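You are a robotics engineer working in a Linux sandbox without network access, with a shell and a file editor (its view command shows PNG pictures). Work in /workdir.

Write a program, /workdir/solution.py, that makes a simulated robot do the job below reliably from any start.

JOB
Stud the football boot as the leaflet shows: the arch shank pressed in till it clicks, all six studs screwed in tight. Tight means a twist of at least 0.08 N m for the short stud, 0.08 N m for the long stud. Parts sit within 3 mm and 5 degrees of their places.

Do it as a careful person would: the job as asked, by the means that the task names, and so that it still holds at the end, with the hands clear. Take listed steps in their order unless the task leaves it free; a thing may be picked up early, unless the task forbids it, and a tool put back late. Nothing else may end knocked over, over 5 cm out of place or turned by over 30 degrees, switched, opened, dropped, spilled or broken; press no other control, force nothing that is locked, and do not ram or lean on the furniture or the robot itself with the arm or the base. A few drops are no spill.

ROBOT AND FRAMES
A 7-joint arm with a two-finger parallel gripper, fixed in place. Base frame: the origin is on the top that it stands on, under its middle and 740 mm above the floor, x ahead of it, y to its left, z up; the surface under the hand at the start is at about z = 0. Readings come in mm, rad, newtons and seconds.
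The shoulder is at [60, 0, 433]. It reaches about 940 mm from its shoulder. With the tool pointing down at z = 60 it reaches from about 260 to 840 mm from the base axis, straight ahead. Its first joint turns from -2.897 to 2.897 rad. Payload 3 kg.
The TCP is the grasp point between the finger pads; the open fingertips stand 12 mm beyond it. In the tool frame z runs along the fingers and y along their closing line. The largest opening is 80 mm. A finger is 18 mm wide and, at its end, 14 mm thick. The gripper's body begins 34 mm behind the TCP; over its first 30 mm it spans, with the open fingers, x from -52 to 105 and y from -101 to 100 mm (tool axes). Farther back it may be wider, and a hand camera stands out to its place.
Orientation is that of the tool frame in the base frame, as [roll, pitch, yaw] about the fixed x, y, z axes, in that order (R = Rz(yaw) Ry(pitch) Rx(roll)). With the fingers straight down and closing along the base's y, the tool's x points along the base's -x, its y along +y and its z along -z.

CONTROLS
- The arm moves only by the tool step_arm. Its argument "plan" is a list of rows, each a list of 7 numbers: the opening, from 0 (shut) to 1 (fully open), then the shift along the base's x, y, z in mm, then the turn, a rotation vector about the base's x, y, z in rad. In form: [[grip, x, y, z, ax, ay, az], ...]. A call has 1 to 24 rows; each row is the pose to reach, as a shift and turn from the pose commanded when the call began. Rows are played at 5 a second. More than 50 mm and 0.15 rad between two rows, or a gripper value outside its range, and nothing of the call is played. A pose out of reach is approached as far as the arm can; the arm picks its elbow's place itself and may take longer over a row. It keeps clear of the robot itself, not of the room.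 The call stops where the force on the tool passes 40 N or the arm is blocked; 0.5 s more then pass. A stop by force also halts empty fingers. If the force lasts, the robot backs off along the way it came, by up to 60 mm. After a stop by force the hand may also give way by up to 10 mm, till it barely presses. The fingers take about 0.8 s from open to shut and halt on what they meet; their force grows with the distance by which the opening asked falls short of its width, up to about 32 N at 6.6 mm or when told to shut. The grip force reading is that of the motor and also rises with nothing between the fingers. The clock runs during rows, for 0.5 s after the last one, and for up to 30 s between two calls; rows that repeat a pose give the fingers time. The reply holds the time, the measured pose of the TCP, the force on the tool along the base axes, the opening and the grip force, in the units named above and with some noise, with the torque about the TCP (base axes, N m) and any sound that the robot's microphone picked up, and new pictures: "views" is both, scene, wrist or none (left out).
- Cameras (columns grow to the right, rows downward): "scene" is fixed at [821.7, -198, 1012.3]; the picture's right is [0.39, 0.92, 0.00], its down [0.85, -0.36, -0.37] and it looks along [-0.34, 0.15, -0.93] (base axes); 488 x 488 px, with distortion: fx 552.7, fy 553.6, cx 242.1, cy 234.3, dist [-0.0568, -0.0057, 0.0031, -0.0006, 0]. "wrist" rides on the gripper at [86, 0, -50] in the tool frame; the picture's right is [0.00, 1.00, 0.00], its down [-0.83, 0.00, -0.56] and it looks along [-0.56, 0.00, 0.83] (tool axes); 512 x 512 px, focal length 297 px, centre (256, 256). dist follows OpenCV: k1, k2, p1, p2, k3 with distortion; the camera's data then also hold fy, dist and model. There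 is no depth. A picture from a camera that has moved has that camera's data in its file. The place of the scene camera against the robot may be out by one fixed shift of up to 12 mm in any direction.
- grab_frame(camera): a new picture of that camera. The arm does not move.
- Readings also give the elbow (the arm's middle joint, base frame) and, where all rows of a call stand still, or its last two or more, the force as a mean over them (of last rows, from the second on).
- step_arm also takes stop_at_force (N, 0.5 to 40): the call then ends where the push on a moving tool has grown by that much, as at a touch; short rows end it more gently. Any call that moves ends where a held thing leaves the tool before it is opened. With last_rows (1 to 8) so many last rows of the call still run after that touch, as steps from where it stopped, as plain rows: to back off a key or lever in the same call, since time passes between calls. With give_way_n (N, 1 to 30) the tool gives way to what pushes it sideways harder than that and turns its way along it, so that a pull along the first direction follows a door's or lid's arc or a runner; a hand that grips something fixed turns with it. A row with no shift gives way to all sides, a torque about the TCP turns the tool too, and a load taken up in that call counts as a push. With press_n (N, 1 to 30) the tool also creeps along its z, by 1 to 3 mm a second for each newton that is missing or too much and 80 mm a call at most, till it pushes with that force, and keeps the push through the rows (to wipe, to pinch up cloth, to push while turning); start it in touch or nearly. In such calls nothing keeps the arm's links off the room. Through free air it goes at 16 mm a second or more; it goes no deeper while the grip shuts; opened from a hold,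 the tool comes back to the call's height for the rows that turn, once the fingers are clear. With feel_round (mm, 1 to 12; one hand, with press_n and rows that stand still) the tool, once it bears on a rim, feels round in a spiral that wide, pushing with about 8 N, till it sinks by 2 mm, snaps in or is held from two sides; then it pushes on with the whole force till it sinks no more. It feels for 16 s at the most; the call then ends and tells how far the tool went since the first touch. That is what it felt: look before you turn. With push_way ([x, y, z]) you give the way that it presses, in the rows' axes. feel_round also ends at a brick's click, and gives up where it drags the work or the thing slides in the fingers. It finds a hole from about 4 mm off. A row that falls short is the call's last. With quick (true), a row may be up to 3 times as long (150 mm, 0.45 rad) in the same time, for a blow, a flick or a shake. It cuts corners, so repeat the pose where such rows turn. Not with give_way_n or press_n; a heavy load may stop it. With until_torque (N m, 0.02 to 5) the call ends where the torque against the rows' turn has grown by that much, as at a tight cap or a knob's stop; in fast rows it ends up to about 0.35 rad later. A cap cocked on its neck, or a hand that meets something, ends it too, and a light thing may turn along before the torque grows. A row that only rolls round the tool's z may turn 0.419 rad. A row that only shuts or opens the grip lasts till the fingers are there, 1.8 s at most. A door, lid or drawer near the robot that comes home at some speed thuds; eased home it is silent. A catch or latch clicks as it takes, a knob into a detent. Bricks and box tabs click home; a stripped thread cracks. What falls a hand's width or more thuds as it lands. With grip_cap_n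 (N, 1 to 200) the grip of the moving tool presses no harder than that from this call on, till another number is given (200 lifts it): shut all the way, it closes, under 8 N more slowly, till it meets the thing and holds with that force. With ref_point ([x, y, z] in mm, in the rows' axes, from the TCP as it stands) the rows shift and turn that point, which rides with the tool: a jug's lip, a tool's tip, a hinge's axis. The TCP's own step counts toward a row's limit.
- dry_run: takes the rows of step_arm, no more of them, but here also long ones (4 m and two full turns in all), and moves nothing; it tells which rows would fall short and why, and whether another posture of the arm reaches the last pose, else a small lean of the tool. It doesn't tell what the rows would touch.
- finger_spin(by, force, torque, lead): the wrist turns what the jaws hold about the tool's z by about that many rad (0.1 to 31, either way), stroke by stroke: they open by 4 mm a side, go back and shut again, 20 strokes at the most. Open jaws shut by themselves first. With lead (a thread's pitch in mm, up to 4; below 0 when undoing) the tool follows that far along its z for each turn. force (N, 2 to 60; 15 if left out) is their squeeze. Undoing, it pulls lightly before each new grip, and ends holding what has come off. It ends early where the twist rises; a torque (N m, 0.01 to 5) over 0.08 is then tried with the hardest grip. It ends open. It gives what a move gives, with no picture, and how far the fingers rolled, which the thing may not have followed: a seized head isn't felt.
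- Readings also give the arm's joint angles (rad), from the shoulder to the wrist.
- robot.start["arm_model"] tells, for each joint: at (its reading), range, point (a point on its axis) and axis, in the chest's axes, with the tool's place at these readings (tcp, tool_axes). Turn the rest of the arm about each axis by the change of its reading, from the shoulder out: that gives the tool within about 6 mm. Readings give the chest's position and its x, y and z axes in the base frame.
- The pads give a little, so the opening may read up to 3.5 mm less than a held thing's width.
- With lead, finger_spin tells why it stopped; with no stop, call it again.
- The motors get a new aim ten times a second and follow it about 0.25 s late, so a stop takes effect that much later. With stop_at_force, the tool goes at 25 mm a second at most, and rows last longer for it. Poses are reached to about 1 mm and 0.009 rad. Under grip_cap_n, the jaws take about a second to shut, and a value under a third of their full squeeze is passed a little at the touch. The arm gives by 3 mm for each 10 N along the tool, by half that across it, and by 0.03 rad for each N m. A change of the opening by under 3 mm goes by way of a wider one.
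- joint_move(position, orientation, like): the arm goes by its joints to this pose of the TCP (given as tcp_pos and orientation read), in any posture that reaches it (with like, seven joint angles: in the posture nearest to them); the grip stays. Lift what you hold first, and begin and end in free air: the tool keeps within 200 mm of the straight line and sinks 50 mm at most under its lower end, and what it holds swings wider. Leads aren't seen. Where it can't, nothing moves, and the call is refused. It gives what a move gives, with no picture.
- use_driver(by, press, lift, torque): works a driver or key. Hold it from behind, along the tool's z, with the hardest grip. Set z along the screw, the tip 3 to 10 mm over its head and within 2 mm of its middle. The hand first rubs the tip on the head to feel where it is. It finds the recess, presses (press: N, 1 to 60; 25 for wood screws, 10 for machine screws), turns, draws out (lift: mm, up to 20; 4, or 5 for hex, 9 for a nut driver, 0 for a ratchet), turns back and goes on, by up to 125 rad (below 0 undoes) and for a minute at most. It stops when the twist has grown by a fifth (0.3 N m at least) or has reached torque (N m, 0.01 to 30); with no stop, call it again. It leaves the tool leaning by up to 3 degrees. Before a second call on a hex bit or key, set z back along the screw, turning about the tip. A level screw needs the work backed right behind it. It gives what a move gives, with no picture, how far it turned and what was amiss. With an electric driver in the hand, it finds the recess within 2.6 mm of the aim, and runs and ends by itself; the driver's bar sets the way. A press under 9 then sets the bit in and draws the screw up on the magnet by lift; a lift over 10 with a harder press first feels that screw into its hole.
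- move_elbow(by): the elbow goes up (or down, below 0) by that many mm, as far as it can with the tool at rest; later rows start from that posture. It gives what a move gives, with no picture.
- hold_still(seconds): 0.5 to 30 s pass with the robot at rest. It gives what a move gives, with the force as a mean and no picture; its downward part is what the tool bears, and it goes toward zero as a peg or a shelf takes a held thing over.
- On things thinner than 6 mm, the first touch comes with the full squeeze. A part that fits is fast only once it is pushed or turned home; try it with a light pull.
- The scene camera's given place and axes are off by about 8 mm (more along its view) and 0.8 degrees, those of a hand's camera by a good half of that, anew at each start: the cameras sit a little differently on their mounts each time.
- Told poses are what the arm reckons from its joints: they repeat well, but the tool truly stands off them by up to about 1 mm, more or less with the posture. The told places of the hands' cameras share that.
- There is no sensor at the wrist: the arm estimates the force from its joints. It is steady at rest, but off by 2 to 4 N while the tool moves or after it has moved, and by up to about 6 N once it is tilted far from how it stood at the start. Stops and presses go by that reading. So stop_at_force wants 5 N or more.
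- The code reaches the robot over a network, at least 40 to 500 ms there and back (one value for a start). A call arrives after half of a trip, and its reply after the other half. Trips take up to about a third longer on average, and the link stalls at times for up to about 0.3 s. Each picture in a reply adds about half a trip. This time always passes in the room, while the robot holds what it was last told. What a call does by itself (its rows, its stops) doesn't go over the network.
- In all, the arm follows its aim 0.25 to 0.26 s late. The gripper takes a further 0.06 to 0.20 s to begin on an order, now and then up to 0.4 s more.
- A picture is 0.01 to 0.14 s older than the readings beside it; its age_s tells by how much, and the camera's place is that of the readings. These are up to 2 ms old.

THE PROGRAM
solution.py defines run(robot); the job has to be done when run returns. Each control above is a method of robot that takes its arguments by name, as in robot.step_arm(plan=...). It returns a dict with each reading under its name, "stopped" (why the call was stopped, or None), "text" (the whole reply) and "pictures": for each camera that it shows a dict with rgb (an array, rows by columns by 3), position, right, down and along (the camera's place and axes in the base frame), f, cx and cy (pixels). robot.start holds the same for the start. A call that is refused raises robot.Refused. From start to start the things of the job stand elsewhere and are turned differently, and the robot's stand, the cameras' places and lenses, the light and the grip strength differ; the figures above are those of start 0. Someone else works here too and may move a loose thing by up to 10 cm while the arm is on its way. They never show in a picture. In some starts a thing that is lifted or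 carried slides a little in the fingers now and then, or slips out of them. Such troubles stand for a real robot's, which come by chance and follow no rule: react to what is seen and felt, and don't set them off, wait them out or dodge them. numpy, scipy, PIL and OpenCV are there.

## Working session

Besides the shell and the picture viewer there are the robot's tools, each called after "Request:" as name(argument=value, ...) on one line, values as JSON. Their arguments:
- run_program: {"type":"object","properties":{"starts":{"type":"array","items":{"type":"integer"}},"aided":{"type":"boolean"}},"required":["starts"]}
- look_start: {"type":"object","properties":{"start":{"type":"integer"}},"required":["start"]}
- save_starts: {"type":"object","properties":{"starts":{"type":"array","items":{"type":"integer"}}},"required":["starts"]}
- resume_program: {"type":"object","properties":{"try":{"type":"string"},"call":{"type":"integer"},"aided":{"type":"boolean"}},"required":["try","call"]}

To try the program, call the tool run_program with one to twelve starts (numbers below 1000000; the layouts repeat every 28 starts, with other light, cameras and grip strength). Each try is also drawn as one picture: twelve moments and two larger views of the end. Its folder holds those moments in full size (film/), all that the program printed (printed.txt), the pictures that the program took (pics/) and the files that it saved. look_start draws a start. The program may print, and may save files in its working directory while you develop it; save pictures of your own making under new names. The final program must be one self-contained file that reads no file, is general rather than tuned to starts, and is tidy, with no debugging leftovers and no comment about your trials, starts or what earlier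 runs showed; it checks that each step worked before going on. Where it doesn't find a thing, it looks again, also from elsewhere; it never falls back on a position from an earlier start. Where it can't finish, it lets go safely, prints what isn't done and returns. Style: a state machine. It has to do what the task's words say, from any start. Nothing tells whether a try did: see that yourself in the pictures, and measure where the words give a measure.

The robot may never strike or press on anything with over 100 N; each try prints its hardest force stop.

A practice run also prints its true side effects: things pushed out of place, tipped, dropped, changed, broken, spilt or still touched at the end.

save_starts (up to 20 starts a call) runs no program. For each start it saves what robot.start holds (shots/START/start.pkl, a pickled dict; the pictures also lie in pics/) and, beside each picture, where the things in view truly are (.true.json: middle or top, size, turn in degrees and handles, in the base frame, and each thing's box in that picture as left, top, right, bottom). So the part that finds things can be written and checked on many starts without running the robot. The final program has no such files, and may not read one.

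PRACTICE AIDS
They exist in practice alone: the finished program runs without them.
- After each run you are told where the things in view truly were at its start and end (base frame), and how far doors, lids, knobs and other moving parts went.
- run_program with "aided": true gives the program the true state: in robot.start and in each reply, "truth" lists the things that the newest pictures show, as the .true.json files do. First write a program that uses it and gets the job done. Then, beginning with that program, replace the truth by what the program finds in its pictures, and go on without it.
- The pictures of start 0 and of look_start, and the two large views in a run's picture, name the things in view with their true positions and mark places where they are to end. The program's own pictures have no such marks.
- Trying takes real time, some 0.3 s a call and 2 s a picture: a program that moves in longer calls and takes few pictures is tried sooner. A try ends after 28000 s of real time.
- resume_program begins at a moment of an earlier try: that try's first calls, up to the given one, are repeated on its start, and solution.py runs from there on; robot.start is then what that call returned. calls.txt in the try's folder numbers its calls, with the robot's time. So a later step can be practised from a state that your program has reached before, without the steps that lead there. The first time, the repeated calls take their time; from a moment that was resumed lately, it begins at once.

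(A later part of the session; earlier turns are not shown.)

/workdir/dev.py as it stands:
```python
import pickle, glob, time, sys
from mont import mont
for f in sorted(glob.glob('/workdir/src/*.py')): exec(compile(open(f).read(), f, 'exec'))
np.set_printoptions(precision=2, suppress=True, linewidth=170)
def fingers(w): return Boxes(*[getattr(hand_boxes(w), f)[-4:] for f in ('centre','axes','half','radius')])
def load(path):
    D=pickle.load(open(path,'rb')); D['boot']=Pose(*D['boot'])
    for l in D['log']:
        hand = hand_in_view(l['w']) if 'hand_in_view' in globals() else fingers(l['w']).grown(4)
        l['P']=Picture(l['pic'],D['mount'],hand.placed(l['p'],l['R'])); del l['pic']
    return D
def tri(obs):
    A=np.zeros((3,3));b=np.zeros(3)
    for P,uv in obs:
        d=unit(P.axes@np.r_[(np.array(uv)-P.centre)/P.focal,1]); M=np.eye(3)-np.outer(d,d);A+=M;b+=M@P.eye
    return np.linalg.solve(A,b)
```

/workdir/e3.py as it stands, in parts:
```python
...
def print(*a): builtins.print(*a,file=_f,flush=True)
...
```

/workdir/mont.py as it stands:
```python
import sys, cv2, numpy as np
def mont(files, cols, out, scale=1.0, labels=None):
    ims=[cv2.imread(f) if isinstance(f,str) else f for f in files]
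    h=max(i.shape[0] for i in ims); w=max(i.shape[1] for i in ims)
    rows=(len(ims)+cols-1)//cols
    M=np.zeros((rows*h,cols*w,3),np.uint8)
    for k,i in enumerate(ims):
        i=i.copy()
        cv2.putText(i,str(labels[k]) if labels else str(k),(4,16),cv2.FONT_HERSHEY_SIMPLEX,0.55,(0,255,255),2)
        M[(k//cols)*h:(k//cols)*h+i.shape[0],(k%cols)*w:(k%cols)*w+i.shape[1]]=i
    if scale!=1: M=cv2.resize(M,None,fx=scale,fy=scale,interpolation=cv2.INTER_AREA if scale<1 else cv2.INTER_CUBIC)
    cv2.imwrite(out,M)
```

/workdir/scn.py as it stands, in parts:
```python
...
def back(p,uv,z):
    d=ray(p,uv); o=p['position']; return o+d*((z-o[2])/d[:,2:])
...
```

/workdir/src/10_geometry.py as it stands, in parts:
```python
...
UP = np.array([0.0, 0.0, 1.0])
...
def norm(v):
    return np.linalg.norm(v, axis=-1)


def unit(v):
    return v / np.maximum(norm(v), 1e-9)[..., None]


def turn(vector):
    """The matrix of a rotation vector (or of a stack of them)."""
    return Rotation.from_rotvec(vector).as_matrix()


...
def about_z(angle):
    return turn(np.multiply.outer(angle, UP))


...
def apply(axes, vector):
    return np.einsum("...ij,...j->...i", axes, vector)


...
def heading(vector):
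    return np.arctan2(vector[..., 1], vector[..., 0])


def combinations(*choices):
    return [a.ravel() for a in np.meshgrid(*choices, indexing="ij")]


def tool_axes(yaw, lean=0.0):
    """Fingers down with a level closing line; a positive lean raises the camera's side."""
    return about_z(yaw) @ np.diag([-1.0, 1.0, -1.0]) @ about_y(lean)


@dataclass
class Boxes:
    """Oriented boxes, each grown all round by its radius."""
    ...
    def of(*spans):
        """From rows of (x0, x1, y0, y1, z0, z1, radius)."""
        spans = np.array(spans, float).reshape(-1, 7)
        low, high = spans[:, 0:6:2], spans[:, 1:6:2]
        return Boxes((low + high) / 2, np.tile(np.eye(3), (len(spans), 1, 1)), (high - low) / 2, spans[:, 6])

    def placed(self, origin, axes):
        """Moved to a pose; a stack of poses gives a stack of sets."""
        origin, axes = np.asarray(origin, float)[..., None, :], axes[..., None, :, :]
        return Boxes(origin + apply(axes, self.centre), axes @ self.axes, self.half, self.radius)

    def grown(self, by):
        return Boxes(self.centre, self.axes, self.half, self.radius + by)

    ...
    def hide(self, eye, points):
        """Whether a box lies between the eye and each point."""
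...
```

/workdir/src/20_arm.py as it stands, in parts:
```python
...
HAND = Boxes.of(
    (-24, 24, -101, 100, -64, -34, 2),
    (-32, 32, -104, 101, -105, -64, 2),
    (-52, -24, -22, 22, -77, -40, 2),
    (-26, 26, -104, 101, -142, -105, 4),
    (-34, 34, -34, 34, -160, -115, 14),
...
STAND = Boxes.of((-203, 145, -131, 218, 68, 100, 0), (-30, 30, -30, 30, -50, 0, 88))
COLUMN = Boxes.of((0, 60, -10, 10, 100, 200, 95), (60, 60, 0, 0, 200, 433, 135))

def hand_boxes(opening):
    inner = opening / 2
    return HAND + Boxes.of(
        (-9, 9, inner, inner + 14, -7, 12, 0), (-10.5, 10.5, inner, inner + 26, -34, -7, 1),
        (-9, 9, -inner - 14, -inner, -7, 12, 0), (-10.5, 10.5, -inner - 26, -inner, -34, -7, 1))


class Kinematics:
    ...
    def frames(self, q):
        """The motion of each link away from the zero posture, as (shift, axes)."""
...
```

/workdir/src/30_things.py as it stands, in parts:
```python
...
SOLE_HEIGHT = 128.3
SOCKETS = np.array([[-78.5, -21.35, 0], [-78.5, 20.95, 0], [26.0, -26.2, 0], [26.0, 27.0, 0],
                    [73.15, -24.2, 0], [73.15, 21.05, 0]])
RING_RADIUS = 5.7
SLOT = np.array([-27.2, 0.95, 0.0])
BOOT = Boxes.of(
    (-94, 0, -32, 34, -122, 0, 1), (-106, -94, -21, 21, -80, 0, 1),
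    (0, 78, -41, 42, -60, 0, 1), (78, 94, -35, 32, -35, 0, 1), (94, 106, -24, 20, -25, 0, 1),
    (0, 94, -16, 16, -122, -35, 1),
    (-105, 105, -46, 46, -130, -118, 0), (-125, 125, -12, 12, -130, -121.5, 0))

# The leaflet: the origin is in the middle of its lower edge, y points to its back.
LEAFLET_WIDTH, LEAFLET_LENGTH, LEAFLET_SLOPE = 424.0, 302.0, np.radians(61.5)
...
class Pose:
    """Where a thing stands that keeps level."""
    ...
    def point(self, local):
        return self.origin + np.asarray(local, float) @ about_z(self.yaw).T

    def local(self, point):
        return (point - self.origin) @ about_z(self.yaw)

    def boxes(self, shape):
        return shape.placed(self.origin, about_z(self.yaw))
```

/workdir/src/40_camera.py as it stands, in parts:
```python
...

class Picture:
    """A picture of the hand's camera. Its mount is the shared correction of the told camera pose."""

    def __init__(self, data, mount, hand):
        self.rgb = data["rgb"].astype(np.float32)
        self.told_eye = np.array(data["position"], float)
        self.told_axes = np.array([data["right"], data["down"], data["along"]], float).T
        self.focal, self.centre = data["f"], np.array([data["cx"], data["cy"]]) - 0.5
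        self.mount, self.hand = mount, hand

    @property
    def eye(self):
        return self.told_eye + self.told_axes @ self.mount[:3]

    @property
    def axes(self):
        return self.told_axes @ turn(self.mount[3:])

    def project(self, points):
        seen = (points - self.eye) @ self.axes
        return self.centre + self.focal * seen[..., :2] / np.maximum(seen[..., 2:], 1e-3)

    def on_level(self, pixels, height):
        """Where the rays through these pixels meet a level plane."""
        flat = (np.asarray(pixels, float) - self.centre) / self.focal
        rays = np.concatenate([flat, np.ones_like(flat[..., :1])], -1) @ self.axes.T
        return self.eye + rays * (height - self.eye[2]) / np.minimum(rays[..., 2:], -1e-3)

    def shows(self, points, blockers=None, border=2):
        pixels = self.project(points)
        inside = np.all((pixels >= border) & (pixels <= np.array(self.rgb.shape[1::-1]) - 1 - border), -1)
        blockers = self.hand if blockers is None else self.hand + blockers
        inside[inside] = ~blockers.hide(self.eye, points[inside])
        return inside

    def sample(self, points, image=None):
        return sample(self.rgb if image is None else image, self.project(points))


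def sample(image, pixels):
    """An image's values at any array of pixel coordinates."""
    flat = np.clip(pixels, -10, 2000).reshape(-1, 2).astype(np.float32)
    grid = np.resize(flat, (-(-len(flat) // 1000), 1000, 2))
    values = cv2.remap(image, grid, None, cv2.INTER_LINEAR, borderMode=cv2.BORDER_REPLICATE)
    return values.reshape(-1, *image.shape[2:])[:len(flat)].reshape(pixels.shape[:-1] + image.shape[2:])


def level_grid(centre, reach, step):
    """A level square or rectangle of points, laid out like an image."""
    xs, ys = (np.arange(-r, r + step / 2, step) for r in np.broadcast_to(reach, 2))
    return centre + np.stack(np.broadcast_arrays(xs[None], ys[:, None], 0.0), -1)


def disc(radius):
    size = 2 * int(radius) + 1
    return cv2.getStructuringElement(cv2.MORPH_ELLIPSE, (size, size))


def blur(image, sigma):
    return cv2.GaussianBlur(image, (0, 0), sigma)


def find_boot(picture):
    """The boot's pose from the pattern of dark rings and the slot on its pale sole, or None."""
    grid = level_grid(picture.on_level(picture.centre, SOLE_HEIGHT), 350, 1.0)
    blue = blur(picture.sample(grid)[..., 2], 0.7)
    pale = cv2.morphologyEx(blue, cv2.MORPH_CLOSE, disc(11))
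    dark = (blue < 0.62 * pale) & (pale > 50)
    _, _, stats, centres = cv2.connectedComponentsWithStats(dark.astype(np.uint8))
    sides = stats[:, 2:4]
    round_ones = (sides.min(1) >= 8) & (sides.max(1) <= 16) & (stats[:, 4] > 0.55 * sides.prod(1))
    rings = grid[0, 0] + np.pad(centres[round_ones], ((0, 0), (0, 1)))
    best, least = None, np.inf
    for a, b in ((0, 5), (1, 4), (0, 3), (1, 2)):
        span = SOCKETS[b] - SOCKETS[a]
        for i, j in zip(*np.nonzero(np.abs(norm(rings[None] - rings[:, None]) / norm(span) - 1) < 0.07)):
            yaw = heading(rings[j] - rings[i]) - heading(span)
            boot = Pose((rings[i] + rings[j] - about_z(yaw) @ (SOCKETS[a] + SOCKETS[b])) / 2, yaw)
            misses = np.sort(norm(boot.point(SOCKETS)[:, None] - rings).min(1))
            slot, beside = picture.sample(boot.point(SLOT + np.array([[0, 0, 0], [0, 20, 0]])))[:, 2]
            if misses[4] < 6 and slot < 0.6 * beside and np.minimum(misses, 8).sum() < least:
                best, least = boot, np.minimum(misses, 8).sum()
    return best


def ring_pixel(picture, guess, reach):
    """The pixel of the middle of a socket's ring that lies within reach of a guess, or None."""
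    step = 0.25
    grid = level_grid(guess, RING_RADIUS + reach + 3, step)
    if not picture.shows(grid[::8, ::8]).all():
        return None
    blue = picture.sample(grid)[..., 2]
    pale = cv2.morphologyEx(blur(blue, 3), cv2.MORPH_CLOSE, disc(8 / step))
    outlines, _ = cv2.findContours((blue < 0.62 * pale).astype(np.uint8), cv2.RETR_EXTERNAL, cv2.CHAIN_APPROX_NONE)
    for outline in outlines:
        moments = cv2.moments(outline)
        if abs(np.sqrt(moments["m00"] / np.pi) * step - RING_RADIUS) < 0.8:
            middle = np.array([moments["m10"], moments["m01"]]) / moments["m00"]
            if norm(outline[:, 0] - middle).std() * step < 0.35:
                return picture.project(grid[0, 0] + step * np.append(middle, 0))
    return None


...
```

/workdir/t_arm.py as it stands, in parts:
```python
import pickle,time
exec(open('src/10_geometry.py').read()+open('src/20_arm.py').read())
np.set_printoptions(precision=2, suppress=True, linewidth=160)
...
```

View /workdir/tmp/a.png

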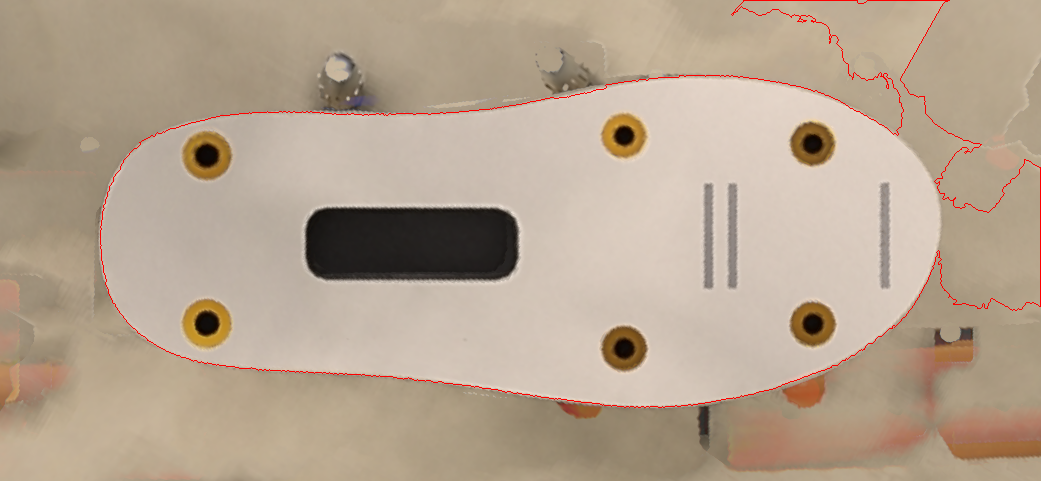

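```bash
cd /workdir && python3 - <<'E'
import re
s=open('src/40_camera.py').read()
a=s.index('def find_boot'); b=s.index('def ring_pixel')
new='''def match_sole(picture, centre, reach, step, yaws):
    """The pose at which the sole's pattern (pale, with slot and rings) fits best, and how well."""
    grid = level_grid(centre, reach + 115, step)
    blue = blur(picture.sample(grid)[..., 2], 0.6)
    shown = picture.shows(grid).astype(np.float32)
    flat = level_grid(np.zeros(3), 115, 0.5)
    outline = np.round((SOLE_OUTLINE + 115) * 2).astype(np.int32)
    sole = cv2.fillPoly(np.zeros(flat.shape[:2], np.float32), [outline], 1.0)
    dark = (np.abs(flat - SLOT)[..., :2] < SLOT_HALF).all(-1) | (norm(flat[..., None, :] - SOCKETS).min(-1) < 6.5)
    pattern = blur(np.dstack([cv2.dilate(sole, disc(8)), np.where(dark, 0.15, 0.65 + 0.35 * sole)]), step * 1.6)
    window = level_grid(np.zeros(3), step * (115 // step), step)
    best = (-1.0, None)
    for yaw in yaws:
        weight, shade = sample(pattern.astype(np.float32), ((window @ about_z(yaw))[..., :2] + 115) * 2).transpose(2, 0, 1)
        weight = weight / weight.sum()
        shade = shade - np.sum(weight * shade)
        mean, power, seen = (cv2.filter2D(image, -1, weight) for image in (blue, blue * blue, shown))
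        spread = np.sqrt((np.maximum(power - mean * mean, 0) + 25) * np.sum(weight * shade * shade))
        fit = cv2.filter2D(blue, -1, weight * shade) / spread * (seen > 0.9)
        at = np.unravel_index(fit.argmax(), fit.shape)
        if fit[at] > best[0]:
            best = (fit[at], Pose(grid[at], yaw))
    return best


def find_boot(picture):
    """The boot's pose as one picture shows it, or None."""
    centre = picture.on_level(picture.centre, SOLE_HEIGHT)
    _, boot = match_sole(picture, centre, 450, 4.0, np.radians(np.arange(0, 360, 6)))
    fit, boot = match_sole(picture, boot.origin, 10, 1.5, boot.yaw + np.radians(np.arange(-6, 7, 1.5)))
    return boot if fit > 0.62 else None


'''
open('src/40_camera.py','w').write(s[:a]+new+s[b:])
s=open('src/30_things.py').read()
s=s.replace('''SLOT = np.array([-27.2, 0.95, 0.0])
''','''SLOT, SLOT_HALF = np.array([-27.2, 0.95, 0.0]), np.array([26.3, 8.9])
SOLE_OUTLINE = np.array([
    [-105, -2], [-99, -20], [-85, -29], [-60, -32], [-16, -32], [12, -36], [45, -41], [74, -37], [94, -25],
    [105, -5], [98, 17], [86, 27], [63, 37], [30, 42], [-28, 34], [-66, 32], [-88, 28], [-100, 17]])
''')
open('src/30_things.py','w').write(s)
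E
cat > t2.py <<'E'
from dev import *
NO=Boxes.of((0,0,0,0,5000,5001,0))
ims=[];lab=[]
for i in range(28):
    s=pickle.load(open(f'shots/{i}/start.pkl','rb'))
    P=Picture(s['pictures']['scene'],np.zeros(6),NO); t=time.time()
    c=P.on_level(P.centre,SOLE_HEIGHT)
    f0,b=match_sole(P,c,450,4.0,np.radians(np.arange(0,360,6)))
    f,b=match_sole(P,b.origin,10,1.5,b.yaw+np.radians(np.arange(-6,7,1.5)))
    print(i,'%.2f %.2f'%(f0,f),b.origin[:2].round(),round(np.degrees(b.yaw)),'base in boot',b.local(np.zeros(3))[:2].round(),'az %.2f aim %.2f r %.0f'%(heading(b.origin),heading(c),norm(b.origin[:2])),'%.1fs'%(time.time()-t))
    ims.append(P.sample(b.point(level_grid(np.zeros(3),(130,70),1))).astype(np.uint8)[...,::-1]); lab.append('%d %.2f'%(i,f))
mont(ims,7,'tmp/a.png',1,lab)
E
python3 t2.py
```

```text
0 0.90 0.89 [493.  28.] 0 base in boot [-493.  -28.] az 0.06 aim -0.12 r 494 1.5s
1 0.89 0.89 [438. 291.] 0 base in boot [-438. -291.] az 0.59 aim 0.45 r 525 1.5s
2 0.84 0.86 [ 255. -422.] 315 base in boot [-479.  118.] az -1.03 aim -1.00 r 493 1.5s
3 0.80 0.82 [370.  10.] 225 base in boot [ 269. -255.] az 0.03 aim -0.64 r 370 1.6s
4 0.85 0.92 [ 479. -151.] 315 base in boot [-445. -232.] az -0.31 aim -0.58 r 502 1.6s
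5 0.85 0.87 [489. 233.] 0 base in boot [-489. -233.] az 0.44 aim 0.37 r 542 1.6s
6 0.78 0.84 [188. 512.] 45 base in boot [-495. -229.] az 1.22 aim 1.06 r 546 1.5s
7 0.90 0.93 [483. 159.] 0 base in boot [-483. -159.] az 0.32 aim 0.17 r 509 1.6s
8 0.85 0.88 [ 441. -116.] 3 base in boot [-435.  139.] az -0.26 aim -0.09 r 456 1.6s
9 0.86 0.90 [ 479. -151.] 315 base in boot [-446. -232.] az -0.30 aim -0.39 r 503 1.6s
10 0.88 0.87 [ 130. -485.] 270 base in boot [-485. -130.] az -1.31 aim -1.54 r 502 1.5s
11 0.88 0.90 [442. 294.] -2 base in boot [-434. -306.] az 0.59 aim 0.44 r 531 1.5s
12 0.84 0.89 [391. 240.] 0 base in boot [-391. -240.] az 0.55 aim 0.48 r 459 1.5s
13 0.88 0.92 [446. 190.] 0 base in boot [-446. -190.] az 0.40 aim 0.10 r 485 1.6s
14 0.90 0.92 [402. 237.] 0 base in boot [-402. -237.] az 0.53 aim 0.28 r 467 1.5s
15 0.67 0.64 [397. 112.] 224 base in boot [ 365. -192.] az 0.27 aim -0.74 r 412 1.5s
16 0.81 0.87 [193. 423.] 45 base in boot [-436. -163.] az 1.14 aim 1.11 r 465 1.5s
17 0.57 0.51 [471. 516.] 159 base in boot [255. 650.] az 0.83 aim 0.32 r 699 1.5s
18 0.86 0.85 [480. 275.] 0 base in boot [-480. -275.] az 0.52 aim 0.29 r 554 1.5s
19 0.91 0.90 [496.  24.] 0 base in boot [-496.  -24.] az 0.05 aim -0.10 r 497 1.6s
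20 0.87 0.88 [ 275. -284.] 182 base in boot [ 268. -291.] az -0.80 aim -0.89 r 395 1.5s
21 0.85 0.86 [445. 278.] 2 base in boot [-452. -266.] az 0.56 aim 0.30 r 525 1.6s
22 0.91 0.93 [444. 286.] 0 base in boot [-444. -286.] az 0.57 aim 0.68 r 529 1.5s
23 0.84 0.87 [ 363. -319.] 315 base in boot [-482.  -31.] az -0.72 aim -0.68 r 483 1.6s
24 0.81 0.76 [396. 258.] 44 base in boot [-465.   86.] az 0.58 aim 0.71 r 473 1.5s
25 0.82 0.90 [217. 394.] 45 base in boot [-432. -125.] az 1.07 aim 0.85 r 450 1.5s
26 0.86 0.89 [481.  43.] 0 base in boot [-481.  -43.] az 0.09 aim -0.12 r 483 1.5s
27 0.87 0.91 [499. 240.] 0 base in boot [-499. -240.] az 0.45 aim 0.48 r 554 1.5s
```

View /workdir/tmp/a.png

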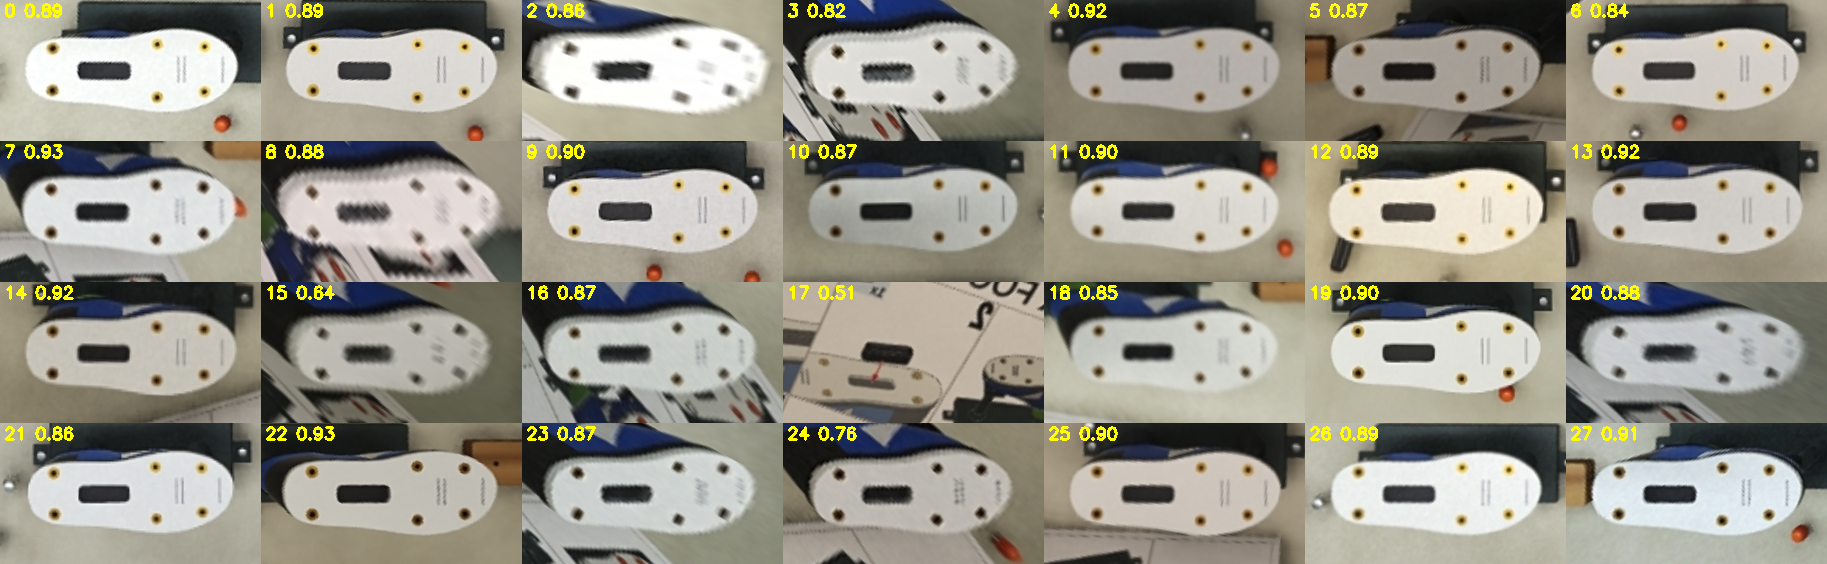

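```bash
cd /workdir && cat > t3.py <<'E'
from dev import *
ims=[];lab=[]
for f in sorted(glob.glob('runs/009*/log.pkl'))[:7]:
    try: D=load(f)
    except Exception as e: continue
    t=[t for t in D['truth'] if t['name']=='leaflet'][0]
    yaw=np.radians(t['yaw']); L=Pose(np.array(t['centre'])*[1,1,0]+about_z(yaw)@[0,-93,0],yaw)
    g=level_grid(np.array([0,150,0.]),(240,180),1.0)[::-1]@turn([LEAFLET_SLOPE,0,0]).T
    pts=L.point(g)
    acc=[]
    for l in D['log']:
        if l['name'] in('survey','find','calib'):
            P=l['P']
            if (P.eye-L.origin)@(about_z(yaw)@turn([LEAFLET_SLOPE,0,0])@UP)>200:
                a=P.sample(pts); a[~P.shows(pts)]=np.nan; acc.append(a)
    ims.append(np.nan_to_num(np.nanmedian(acc,0)).astype(np.uint8)[...,::-1]); lab.append(f[9:16]+' n%d'%len(acc)); print(t)
mont(ims,3,'tmp/a.png',1,lab)
E
python3 t3.py 2>&1 | grep -v Warn | tail -3
```

```text
{'name': 'leaflet', 'centre': [43.0, 625.0, 133.0], 'size': [420.0, 193.0, 265.0], 'yaw': 45.0, 'tilt': 0, 'foot_top_z': [0.0, 265.0]}
{'name': 'leaflet', 'centre': [445.0, 551.0, 133.0], 'size': [420.0, 193.0, 265.0], 'yaw': 8.0, 'tilt': 0, 'foot_top_z': [0.0, 265.0]}
{'name': 'leaflet', 'centre': [505.0, 549.0, 133.0], 'size': [420.0, 193.0, 265.0], 'yaw': 3.0, 'tilt': 0, 'foot_top_z': [0.0, 265.0]}
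```

View /workdir/tmp/a.png

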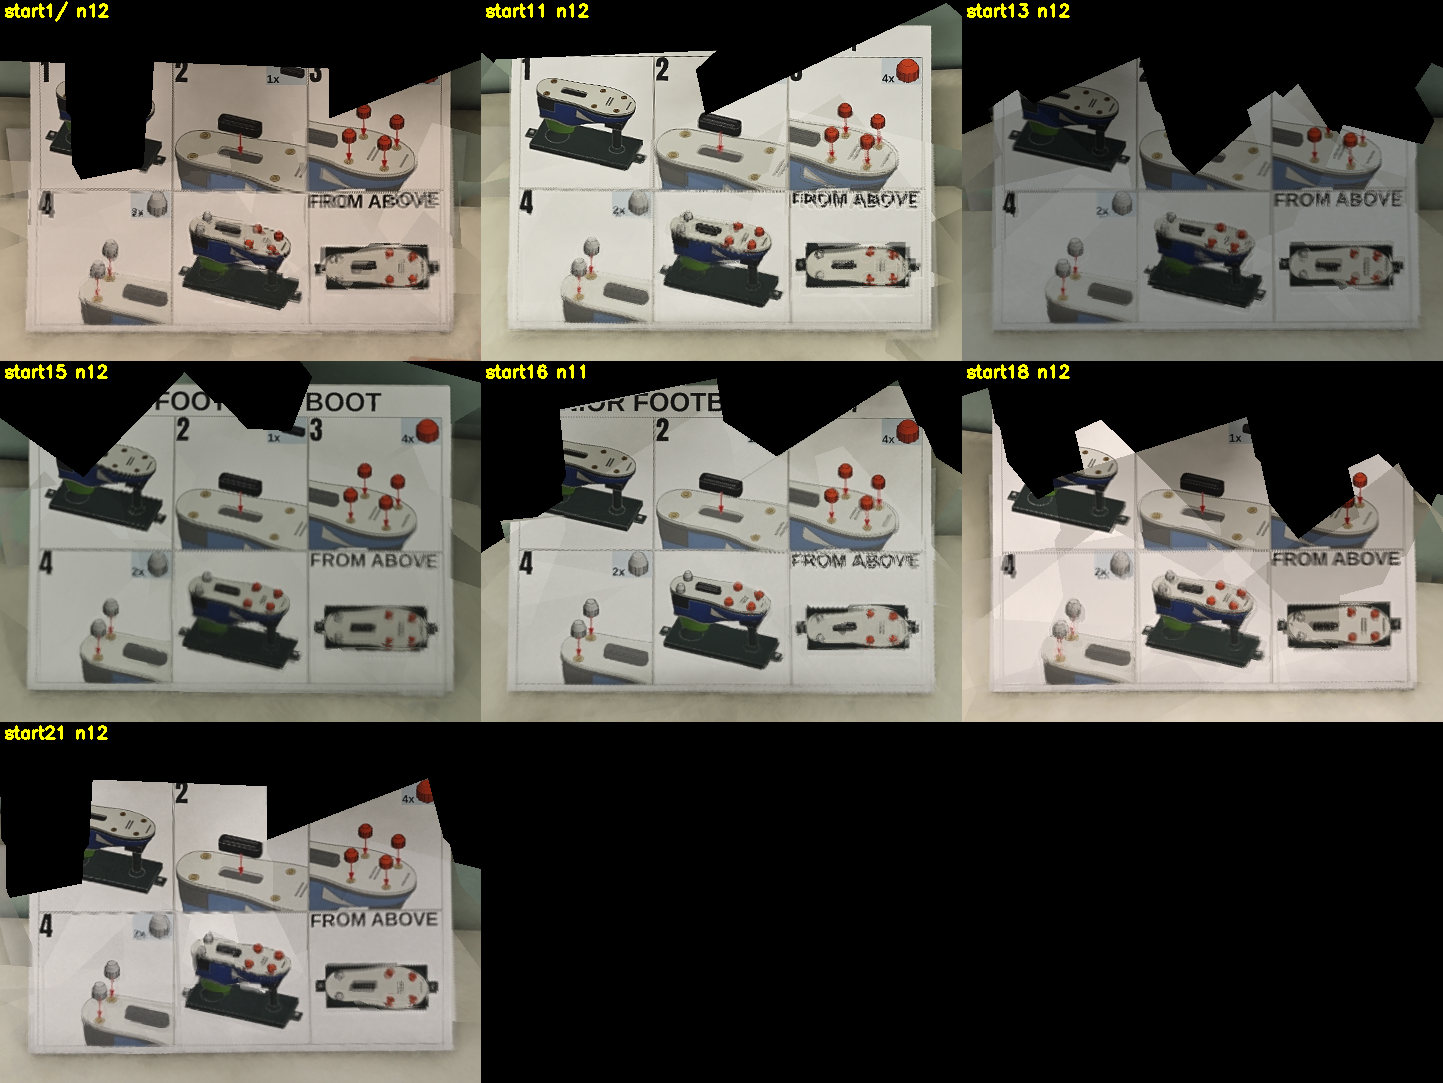

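```bash
cd /workdir && cat > t4.py <<'E'
from dev import *
import warnings; warnings.simplefilter('ignore')
A=[]
for f in sorted(glob.glob('runs/00[89]*/log.pkl')):
    try: D=load(f)
    except Exception as e: continue
    t=[t for t in D['truth'] if t['name']=='leaflet'][0]
    yaw=np.radians(t['yaw']); L=Pose(np.array(t['centre'])*[1,1,0]+about_z(yaw)@[0,-93,0],yaw)
    g=level_grid(np.array([0,135,0.]),(209.5,134.5),1.0)[::-1]@turn([LEAFLET_SLOPE,0,0]).T
    pts=L.point(g)
    for l in D['log']:
        if l['name'] in('survey','find'):
            P=l['P']
            if (P.eye-L.origin)@(about_z(yaw)@turn([LEAFLET_SLOPE,0,0])@UP)>250:
                a=P.sample(pts).mean(-1); m=P.shows(pts,D['boot'].boxes(BOOT))
                if m.mean()>0.3: a[~m]=np.nan; A.append(a/np.nanpercentile(a,70))
M=np.nanmedian(A,0); print(len(A),M.shape)
c=cv2.resize(np.nan_to_num(M,nan=1).astype(np.float32),(28,18),interpolation=cv2.INTER_AREA)
lv=np.clip(np.round((1-c)/0.2),0,4).astype(int)
for r in lv: print('    "'+''.join('.:+*#'[v] for v in r)+'",')
E
python3 t4.py
```

```text
21 (270, 420)
    "::.......::.....+*++....:++.",
    ":.::.....::.....::::...:::+.",
    ".:*++:::..............:.....",
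    "..###*++....:+:......:+.:...",
    ".:###**+...::*#+..:+:+::+...",
    ".*######+...:::..::+:::+:...",
    "..:+*###*:+:::+:..:+::.:::..",
    ".......:..**++:.:.+++++++:..",
    ".:........++++:+:.:++:+++::.",
    ":+.....:+:........:::::::::.",
    "........:..::...............",
    "..........:+++:::...........",
    ".....+....:##**++..:++:::+:.",
    "....:.....:###+*+..+:+*:::+.",
    "....::....*#####*+.:++++:+:.",
    "....:.+*+.:+*####*..::::::..",
    "...:+::::.....::+...........",
    "...:++++:.........:...:.....",
```

```bash
cd /workdir && python3 - <<'E'
s=open('src/30_things.py').read()
a=s.index('# The leaflet:'); b=s.index('@dataclass')
s=s[:a]+'''# The stand is bolted to the bench. Walls run along the bench's back and its end beyond the toe.
BENCH_LOW, BENCH_HIGH = np.array([-600.0, -385.0]), np.array([600.0, 405.0])
WALLS = Boxes.of((-1500, 1500, 395, 600, -200, 1500, 0), (590, 800, -1500, 1500, -200, 1500, 0))

# The leaflet: the origin is in the middle of its lower edge, y points to its back.
LEAFLET_TILT = turn([np.radians(61.5), 0, 0])
LEAFLET = Boxes.of((-212, 212, 0, 304, -6, 0, 3)).placed([0, 0, 0], LEAFLET_TILT) \\
    + Boxes.of((-212, 212, 75, 190, 0, 130, 0), (-212, 212, 125, 165, 0, 230, 0))
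# How dark its print is, in squares of 15 mm.
LEAFLET_PRINT = np.array([[".:+*#".index(mark) for mark in row] for row in (
    "::.......::.....+*++....:++.",
    ":.::.....::.....::::...:::+.",
    ".:*++:::..............:.....",
    "..###*++....:+:......:+.:...",
    ".:###**+...::*#+..:+:+::+...",
    ".*######+...:::..::+:::+:...",
    "..:+*###*:+:::+:..:+::.:::..",
    ".......:..**++:.:.+++++++:..",
    ".:........++++:+:.:++:+++::.",
    ":+.....:+:........:::::::::.",
    "........:..::...............",
    "..........:+++:::...........",
    ".....+....:##**++..:++:::+:.",
    "....:.....:###+*+..+:+*:::+.",
    "....::....*#####*+.:++++:+:.",
    "....:.+*+.:+*####*..::::::..",
    "...:+::::.....::+...........",
    "...:++++:.........:...:.....")], float)
HOLDER_HEIGHT = 14.0


'''+s[b:]
open('src/30_things.py','w').write(s)
s=open('src/10_geometry.py').read()
s=s.replace('''def tool_axes(''','''def climb(score, trials, steps, rounds=6):
    """The best of some trial values, refined on ever finer grids; and its score."""
    around = np.stack(combinations(*[[0, -1, 1] if step else [0] for step in steps]), -1) * steps
    for finer in range(rounds + 1):
        scores = score(trials)
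        best = trials[scores.argmax()]
        trials = best + around * 0.65 ** finer
    return best, scores.max()


def tool_axes(''')
open('src/10_geometry.py','w').write(s)
s=open('src/40_camera.py').read()
s=s.rstrip('\n')+'''


def find_leaflet(pictures, boot):
    """The pose behind the boot at which the leaflet's print fits the pictures best, or None."""
    sheet = level_grid(np.array([0, 135, 0]), (202.5, 127.5), 15)[::-1].reshape(-1, 3) @ LEAFLET_TILT.T
    shades = [blur(picture.rgb.mean(-1), 3.5) for picture in pictures]

    def centred(values, weight):
        return (values - (values * weight).sum(-1, keepdims=True) / (weight.sum(-1, keepdims=True) + 1)) * weight

    def score(trials):
        points = boot.point(trials[:, None] * [1, 1, 0] + apply(about_z(trials[:, 2:]), sheet) - SOLE_HEIGHT * UP)
        agreement, total = 0, 300
        for picture, shade in zip(pictures, shades):
            shown = picture.frames(points)
            seen, drawn = centred(picture.sample(points, shade), shown), centred(LEAFLET_PRINT.ravel(), shown)
            count = shown.sum(-1) * (shown.sum(-1) > 80)
            agreement, total = agreement - count * (unit(seen) * unit(drawn)).sum(-1), total + count
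        return agreement / total

    trials = combinations(np.arange(-180, 181, 20.0), np.arange(90, 261, 15.0), np.radians(np.arange(-30, 31, 6)))
    (x, y, yaw), fit = climb(score, np.stack(trials, -1), [10, 8, 0.05])
    return Pose(boot.point([x, y, 0]) * [1, 1, 0], boot.yaw + yaw) if fit > 0.35 else fit


'''
s=s.replace('''    def shows(self, points, blockers=None, border=2):
        pixels = self.project(points)
        inside = np.all((pixels >= border) & (pixels <= np.array(self.rgb.shape[1::-1]) - 1 - border), -1)
''','''    def frames(self, points):
        pixels = self.project(points)
        return np.all((pixels >= 2) & (pixels <= np.array(self.rgb.shape[1::-1]) - 3), -1)

    def shows(self, points, blockers=None):
        inside = self.frames(points)
''').replace("if fit > 0.35 else fit","if fit > 0.35 else None")
open('src/40_camera.py','w').write(s)
E
cat > t5.py <<'E'
from dev import *
_c=climb
def climb2(*a,**k):
    r=_c(*a,**k); print('%.2f'%r[1],end=' '); return r
import dev; dev.climb=climb2
for f in sorted(glob.glob('runs/00[89]*/log.pkl')):
    try: D=load(f)
    except Exception as e: continue
    t=[t for t in D['truth'] if t['name']=='leaflet'][0]
    yaw=np.radians(t['yaw']); L=Pose(np.array(t['centre'])*[1,1,0]+about_z(yaw)@[0,-93,0],yaw)
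    t0=time.time(); r=find_leaflet([l['P'] for l in D['log'] if l['name'] in('survey','find')],D['boot'])
    print(f,L.local(r.origin) if r else None,r and round((np.degrees(r.yaw-yaw)+180)%360-180,1),'%.1fs'%(time.time()-t0))
E
python3 t5.py
```

```text
Traceback (most recent call last):
  File "/workdir/t5.py", line 11, in <module>
    t0=time.time(); r=find_leaflet([l['P'] for l in D['log'] if l['name'] in('survey','find')],D['boot'])
                      ~~~~~~~~~~~~^^^^^^^^^^^^^^^^^^^^^^^^^^^^^^^^^^^^^^^^^^^^^^^^^^^^^^^^^^^^^^^^^^^^^^^
  File "/workdir/src/40_camera.py", line 160, in find_leaflet
    (x, y, yaw), fit = climb(score, np.stack(trials, -1), [10, 8, 0.05])
                       ~~~~~^^^^^^^^^^^^^^^^^^^^^^^^^^^^^^^^^^^^^^^^^^^^
  File "/workdir/t5.py", line 4, in climb2
    r=_c(*a,**k); print('%.2f'%r[1],end=' '); return r
  File "/workdir/src/10_geometry.py", line 70, in climb
    scores = score(trials)
  File "/workdir/src/40_camera.py", line 150, in score
    points = boot.point(trials[:, None] * [1, 1, 0] + apply(about_z(trials[:, 2:]), sheet) - SOLE_HEIGHT * UP)
                                                            ~~~~~~~^^^^^^^^^^^^^^^
  File "/workdir/src/10_geometry.py", line 43, in about_z
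    return turn(np.multiply.outer(angle, UP))
  File "/workdir/src/10_geometry.py", line 34, in turn
    return Rotation.from_rotvec(vector).as_matrix()
           ~~~~~~~~~~~~~~~~~~~~^^^^^^^^
  File "scipy/spatial/transform/_rotation.pyx", line 1280, in scipy.spatial.transform._rotation.Rotation.from_rotvec
ValueError: Expected `rot_vec` to have shape (3,) or (N, 3), got (2508, 1, 3)
```

```bash
cd /workdir && sed -i 's/apply(about_z(trials\[:, 2:\]), sheet)/apply(about_z(trials[:, 2])[:, None], sheet)/' src/40_camera.py && python3 t5.py
```

```text
0.73 runs/008_start14/log.pkl [-0.5   1.17  0.  ] -0.3 0.9s
0.68 runs/008_start3/log.pkl [-1.77 -0.46  0.  ] -0.5 0.9s
0.57 runs/009_start1/log.pkl [ 1.8  -2.54  0.  ] 0.4 0.9s
0.73 runs/009_start11/log.pkl [-0.73 -1.41  0.  ] -0.3 0.9s
0.68 runs/009_start13/log.pkl [ 1.64 -0.81  0.  ] -0.1 0.9s
0.71 runs/009_start15/log.pkl [-0.75 -0.45  0.  ] -0.5 1.0s
0.62 runs/009_start16/log.pkl [-2.14 -0.12  0.  ] -0.9 0.8s
0.61 runs/009_start18/log.pkl [0.13 0.6  0.  ] -0.1 0.9s
0.51 runs/009_start21/log.pkl [-0.5  0.2  0. ] 0.4 0.9s
0.57 runs/009_start23/log.pkl [-0.36 -1.74  0.  ] 0.1 0.9s
0.73 runs/009_start24/log.pkl [-0.15  0.3   0.  ] -0.4 0.9s
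0.72 runs/009_start8/log.pkl [-0.69 -0.43  0.  ] 0.2 0.9s
```

```bash
cd /workdir && python3 - <<'E'
s=open('src/40_camera.py').read()
a=s.index('class Picture'); b=s.index('def sample(image')
s=s[:a]+'''class Picture:
    """A camera's picture. Its mount is the shared correction of the told camera pose."""

    def __init__(self, data, mount, fingers=None):
        self.rgb = data["rgb"].astype(np.float32)
        self.told_eye = np.array(data["position"], float)
        self.told_axes = np.array([data["right"], data["down"], data["along"]], float).T
        self.focal, self.centre = data["f"], np.array([data["cx"], data["cy"]]) - 0.5
        self.mount = mount
        self.unhidden = np.pad(np.ones(np.array(self.rgb.shape[:2]) - 4, np.uint8), 2)
        if fingers is not None:
            self.unhidden[-40:] = 0
            for corners in self.project(fingers.corners()):
                cv2.fillConvexPoly(self.unhidden, cv2.convexHull(corners.astype(np.int32)), 0)

    @property
    def eye(self):
        return self.told_eye + self.told_axes @ self.mount[:3]

    @property
    def axes(self):
        return self.told_axes @ turn(self.mount[3:])

    def project(self, points):
        seen = (points - self.eye) @ self.axes
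        return self.centre + self.focal * seen[..., :2] / np.maximum(seen[..., 2:], 1e-3)

    def on_level(self, pixels, height):
        """Where the rays through these pixels meet a level plane."""
        flat = (np.asarray(pixels, float) - self.centre) / self.focal
        rays = np.concatenate([flat, np.ones_like(flat[..., :1])], -1) @ self.axes.T
        return self.eye + rays * (height - self.eye[2]) / np.minimum(rays[..., 2:], -1e-3)

    def shows(self, points, blockers=None):
        shown = self.sample(points, self.unhidden) > 0
        if blockers is not None:
            shown[shown] = ~blockers.hide(self.eye, points[shown])
        return shown

    def sample(self, points, image=None):
        return sample(self.rgb if image is None else image, self.project(points))


'''+s[b:]
s=s.replace("picture.frames(points)","picture.shows(points)")
open('src/40_camera.py','w').write(s)
s=open('src/20_arm.py').read()
s=s.replace('''def hand_boxes(opening):
    inner = opening / 2
    return HAND + Boxes.of(
        (-9, 9, inner, inner + 14, -7, 12, 0), (-10.5, 10.5, inner, inner + 26, -34, -7, 1),
        (-9, 9, -inner - 14, -inner, -7, 12, 0), (-10.5, 10.5, -inner - 26, -inner, -34, -7, 1))
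''','''def finger_boxes(opening):
    inner = opening / 2
    return Boxes.of(
        (-9, 9, inner, inner + 14, -7, 12, 0), (-10.5, 10.5, inner, inner + 26, -34, -7, 1),
        (-9, 9, -inner - 14, -inner, -7, 12, 0), (-10.5, 10.5, -inner - 26, -inner, -34, -7, 1))


def hand_boxes(opening):
    return HAND + finger_boxes(opening)
''')
open('src/20_arm.py','w').write(s)
s=open('dev.py').read()
a=s.index('def fingers'); b=s.index('def tri')
s=s[:a]+'''def load(path):
    D=pickle.load(open(path,'rb')); D['boot']=Pose(*D['boot'])
    for l in D['log']:
        l['P']=Picture(l['pic'],D['mount'],finger_boxes(l['w']).grown(4).placed(l['p'],l['R'])); del l['pic']
    return D
def true_leaflet(D):
    t=[t for t in D['truth'] if t['name']=='leaflet'][0]
    yaw=np.radians(t['yaw']); return Pose(np.array(t['centre'])*[1,1,0]+about_z(yaw)@[0,-93,0],yaw)
'''+s[b:]
open('dev.py','w').write(s)
E
python3 t5.py | cut -c1-5 | tr '\n' ' '
cat > t6.py <<'E'
from dev import *
import warnings; warnings.simplefilter('ignore')
ims=[];lab=[]
for f in sorted(glob.glob('runs/00[89]*/log.pkl')):
    if not any('start%s/'%k in f for k in sys.argv[1:]): continue
    D=load(f); b=D['boot']; L=true_leaflet(D)
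    block=(b.boxes(BOOT)+L.boxes(LEAFLET)+STAND).grown(3)+COLUMN
    step=1.5
    g=b.point(level_grid(np.array([0,0,12-b.origin[2]]),(585,375),step))
    A=[];E=[]
    for l in D['log']:
        if l['name'] in('survey','find'):
            P=l['P']; m=P.shows(g,block); a=np.log(P.sample(g)+12)
            small=a[::3,::3].copy(); ms=m[::3,::3]
            bg=cv2.medianBlur(np.clip(np.exp(np.where(ms[...,None],small,np.median(a[m],0)))-12,0,255).astype(np.uint8),21)
            bg=np.log(cv2.resize(bg,a.shape[1::-1]).astype(np.float32)+12)
            d=a-bg; 
            lum=d.mean(-1); e=blur(np.abs(blur(lum,0.7)-blur(lum,3))*m,3)
            d[~m]=np.nan; e[~m]=np.nan; A.append(d);E.append(e)
    M=np.nan_to_num(np.nanmedian(A,0),nan=-2); En=np.nan_to_num(np.nanmedian(E,0))
    im=np.clip(128+M*150,0,255).astype(np.uint8)[...,::-1].copy()
    e=cv2.applyColorMap(np.clip(En*2000,0,255).astype(np.uint8),cv2.COLORMAP_INFERNO)
    for t in D['truth']:
        if 'long' in t['name']:
            p=b.local(np.array(t['centre'])); cv2.circle(e,(int((p[0]+585)/step),int((p[1]+375)/step)),16,(0,255,0))
    ims+= [im[::-1].copy(),e[::-1].copy()]; lab+=[f[9:17],'']
mont(ims,2,'tmp/a.png',1,lab)
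E
python3 t6.py 14 23 13
```

```text
0.74  0.77  0.64  0.74  0.71  0.76  0.71  0.68  0.63  0.71  0.75  0.78  
```

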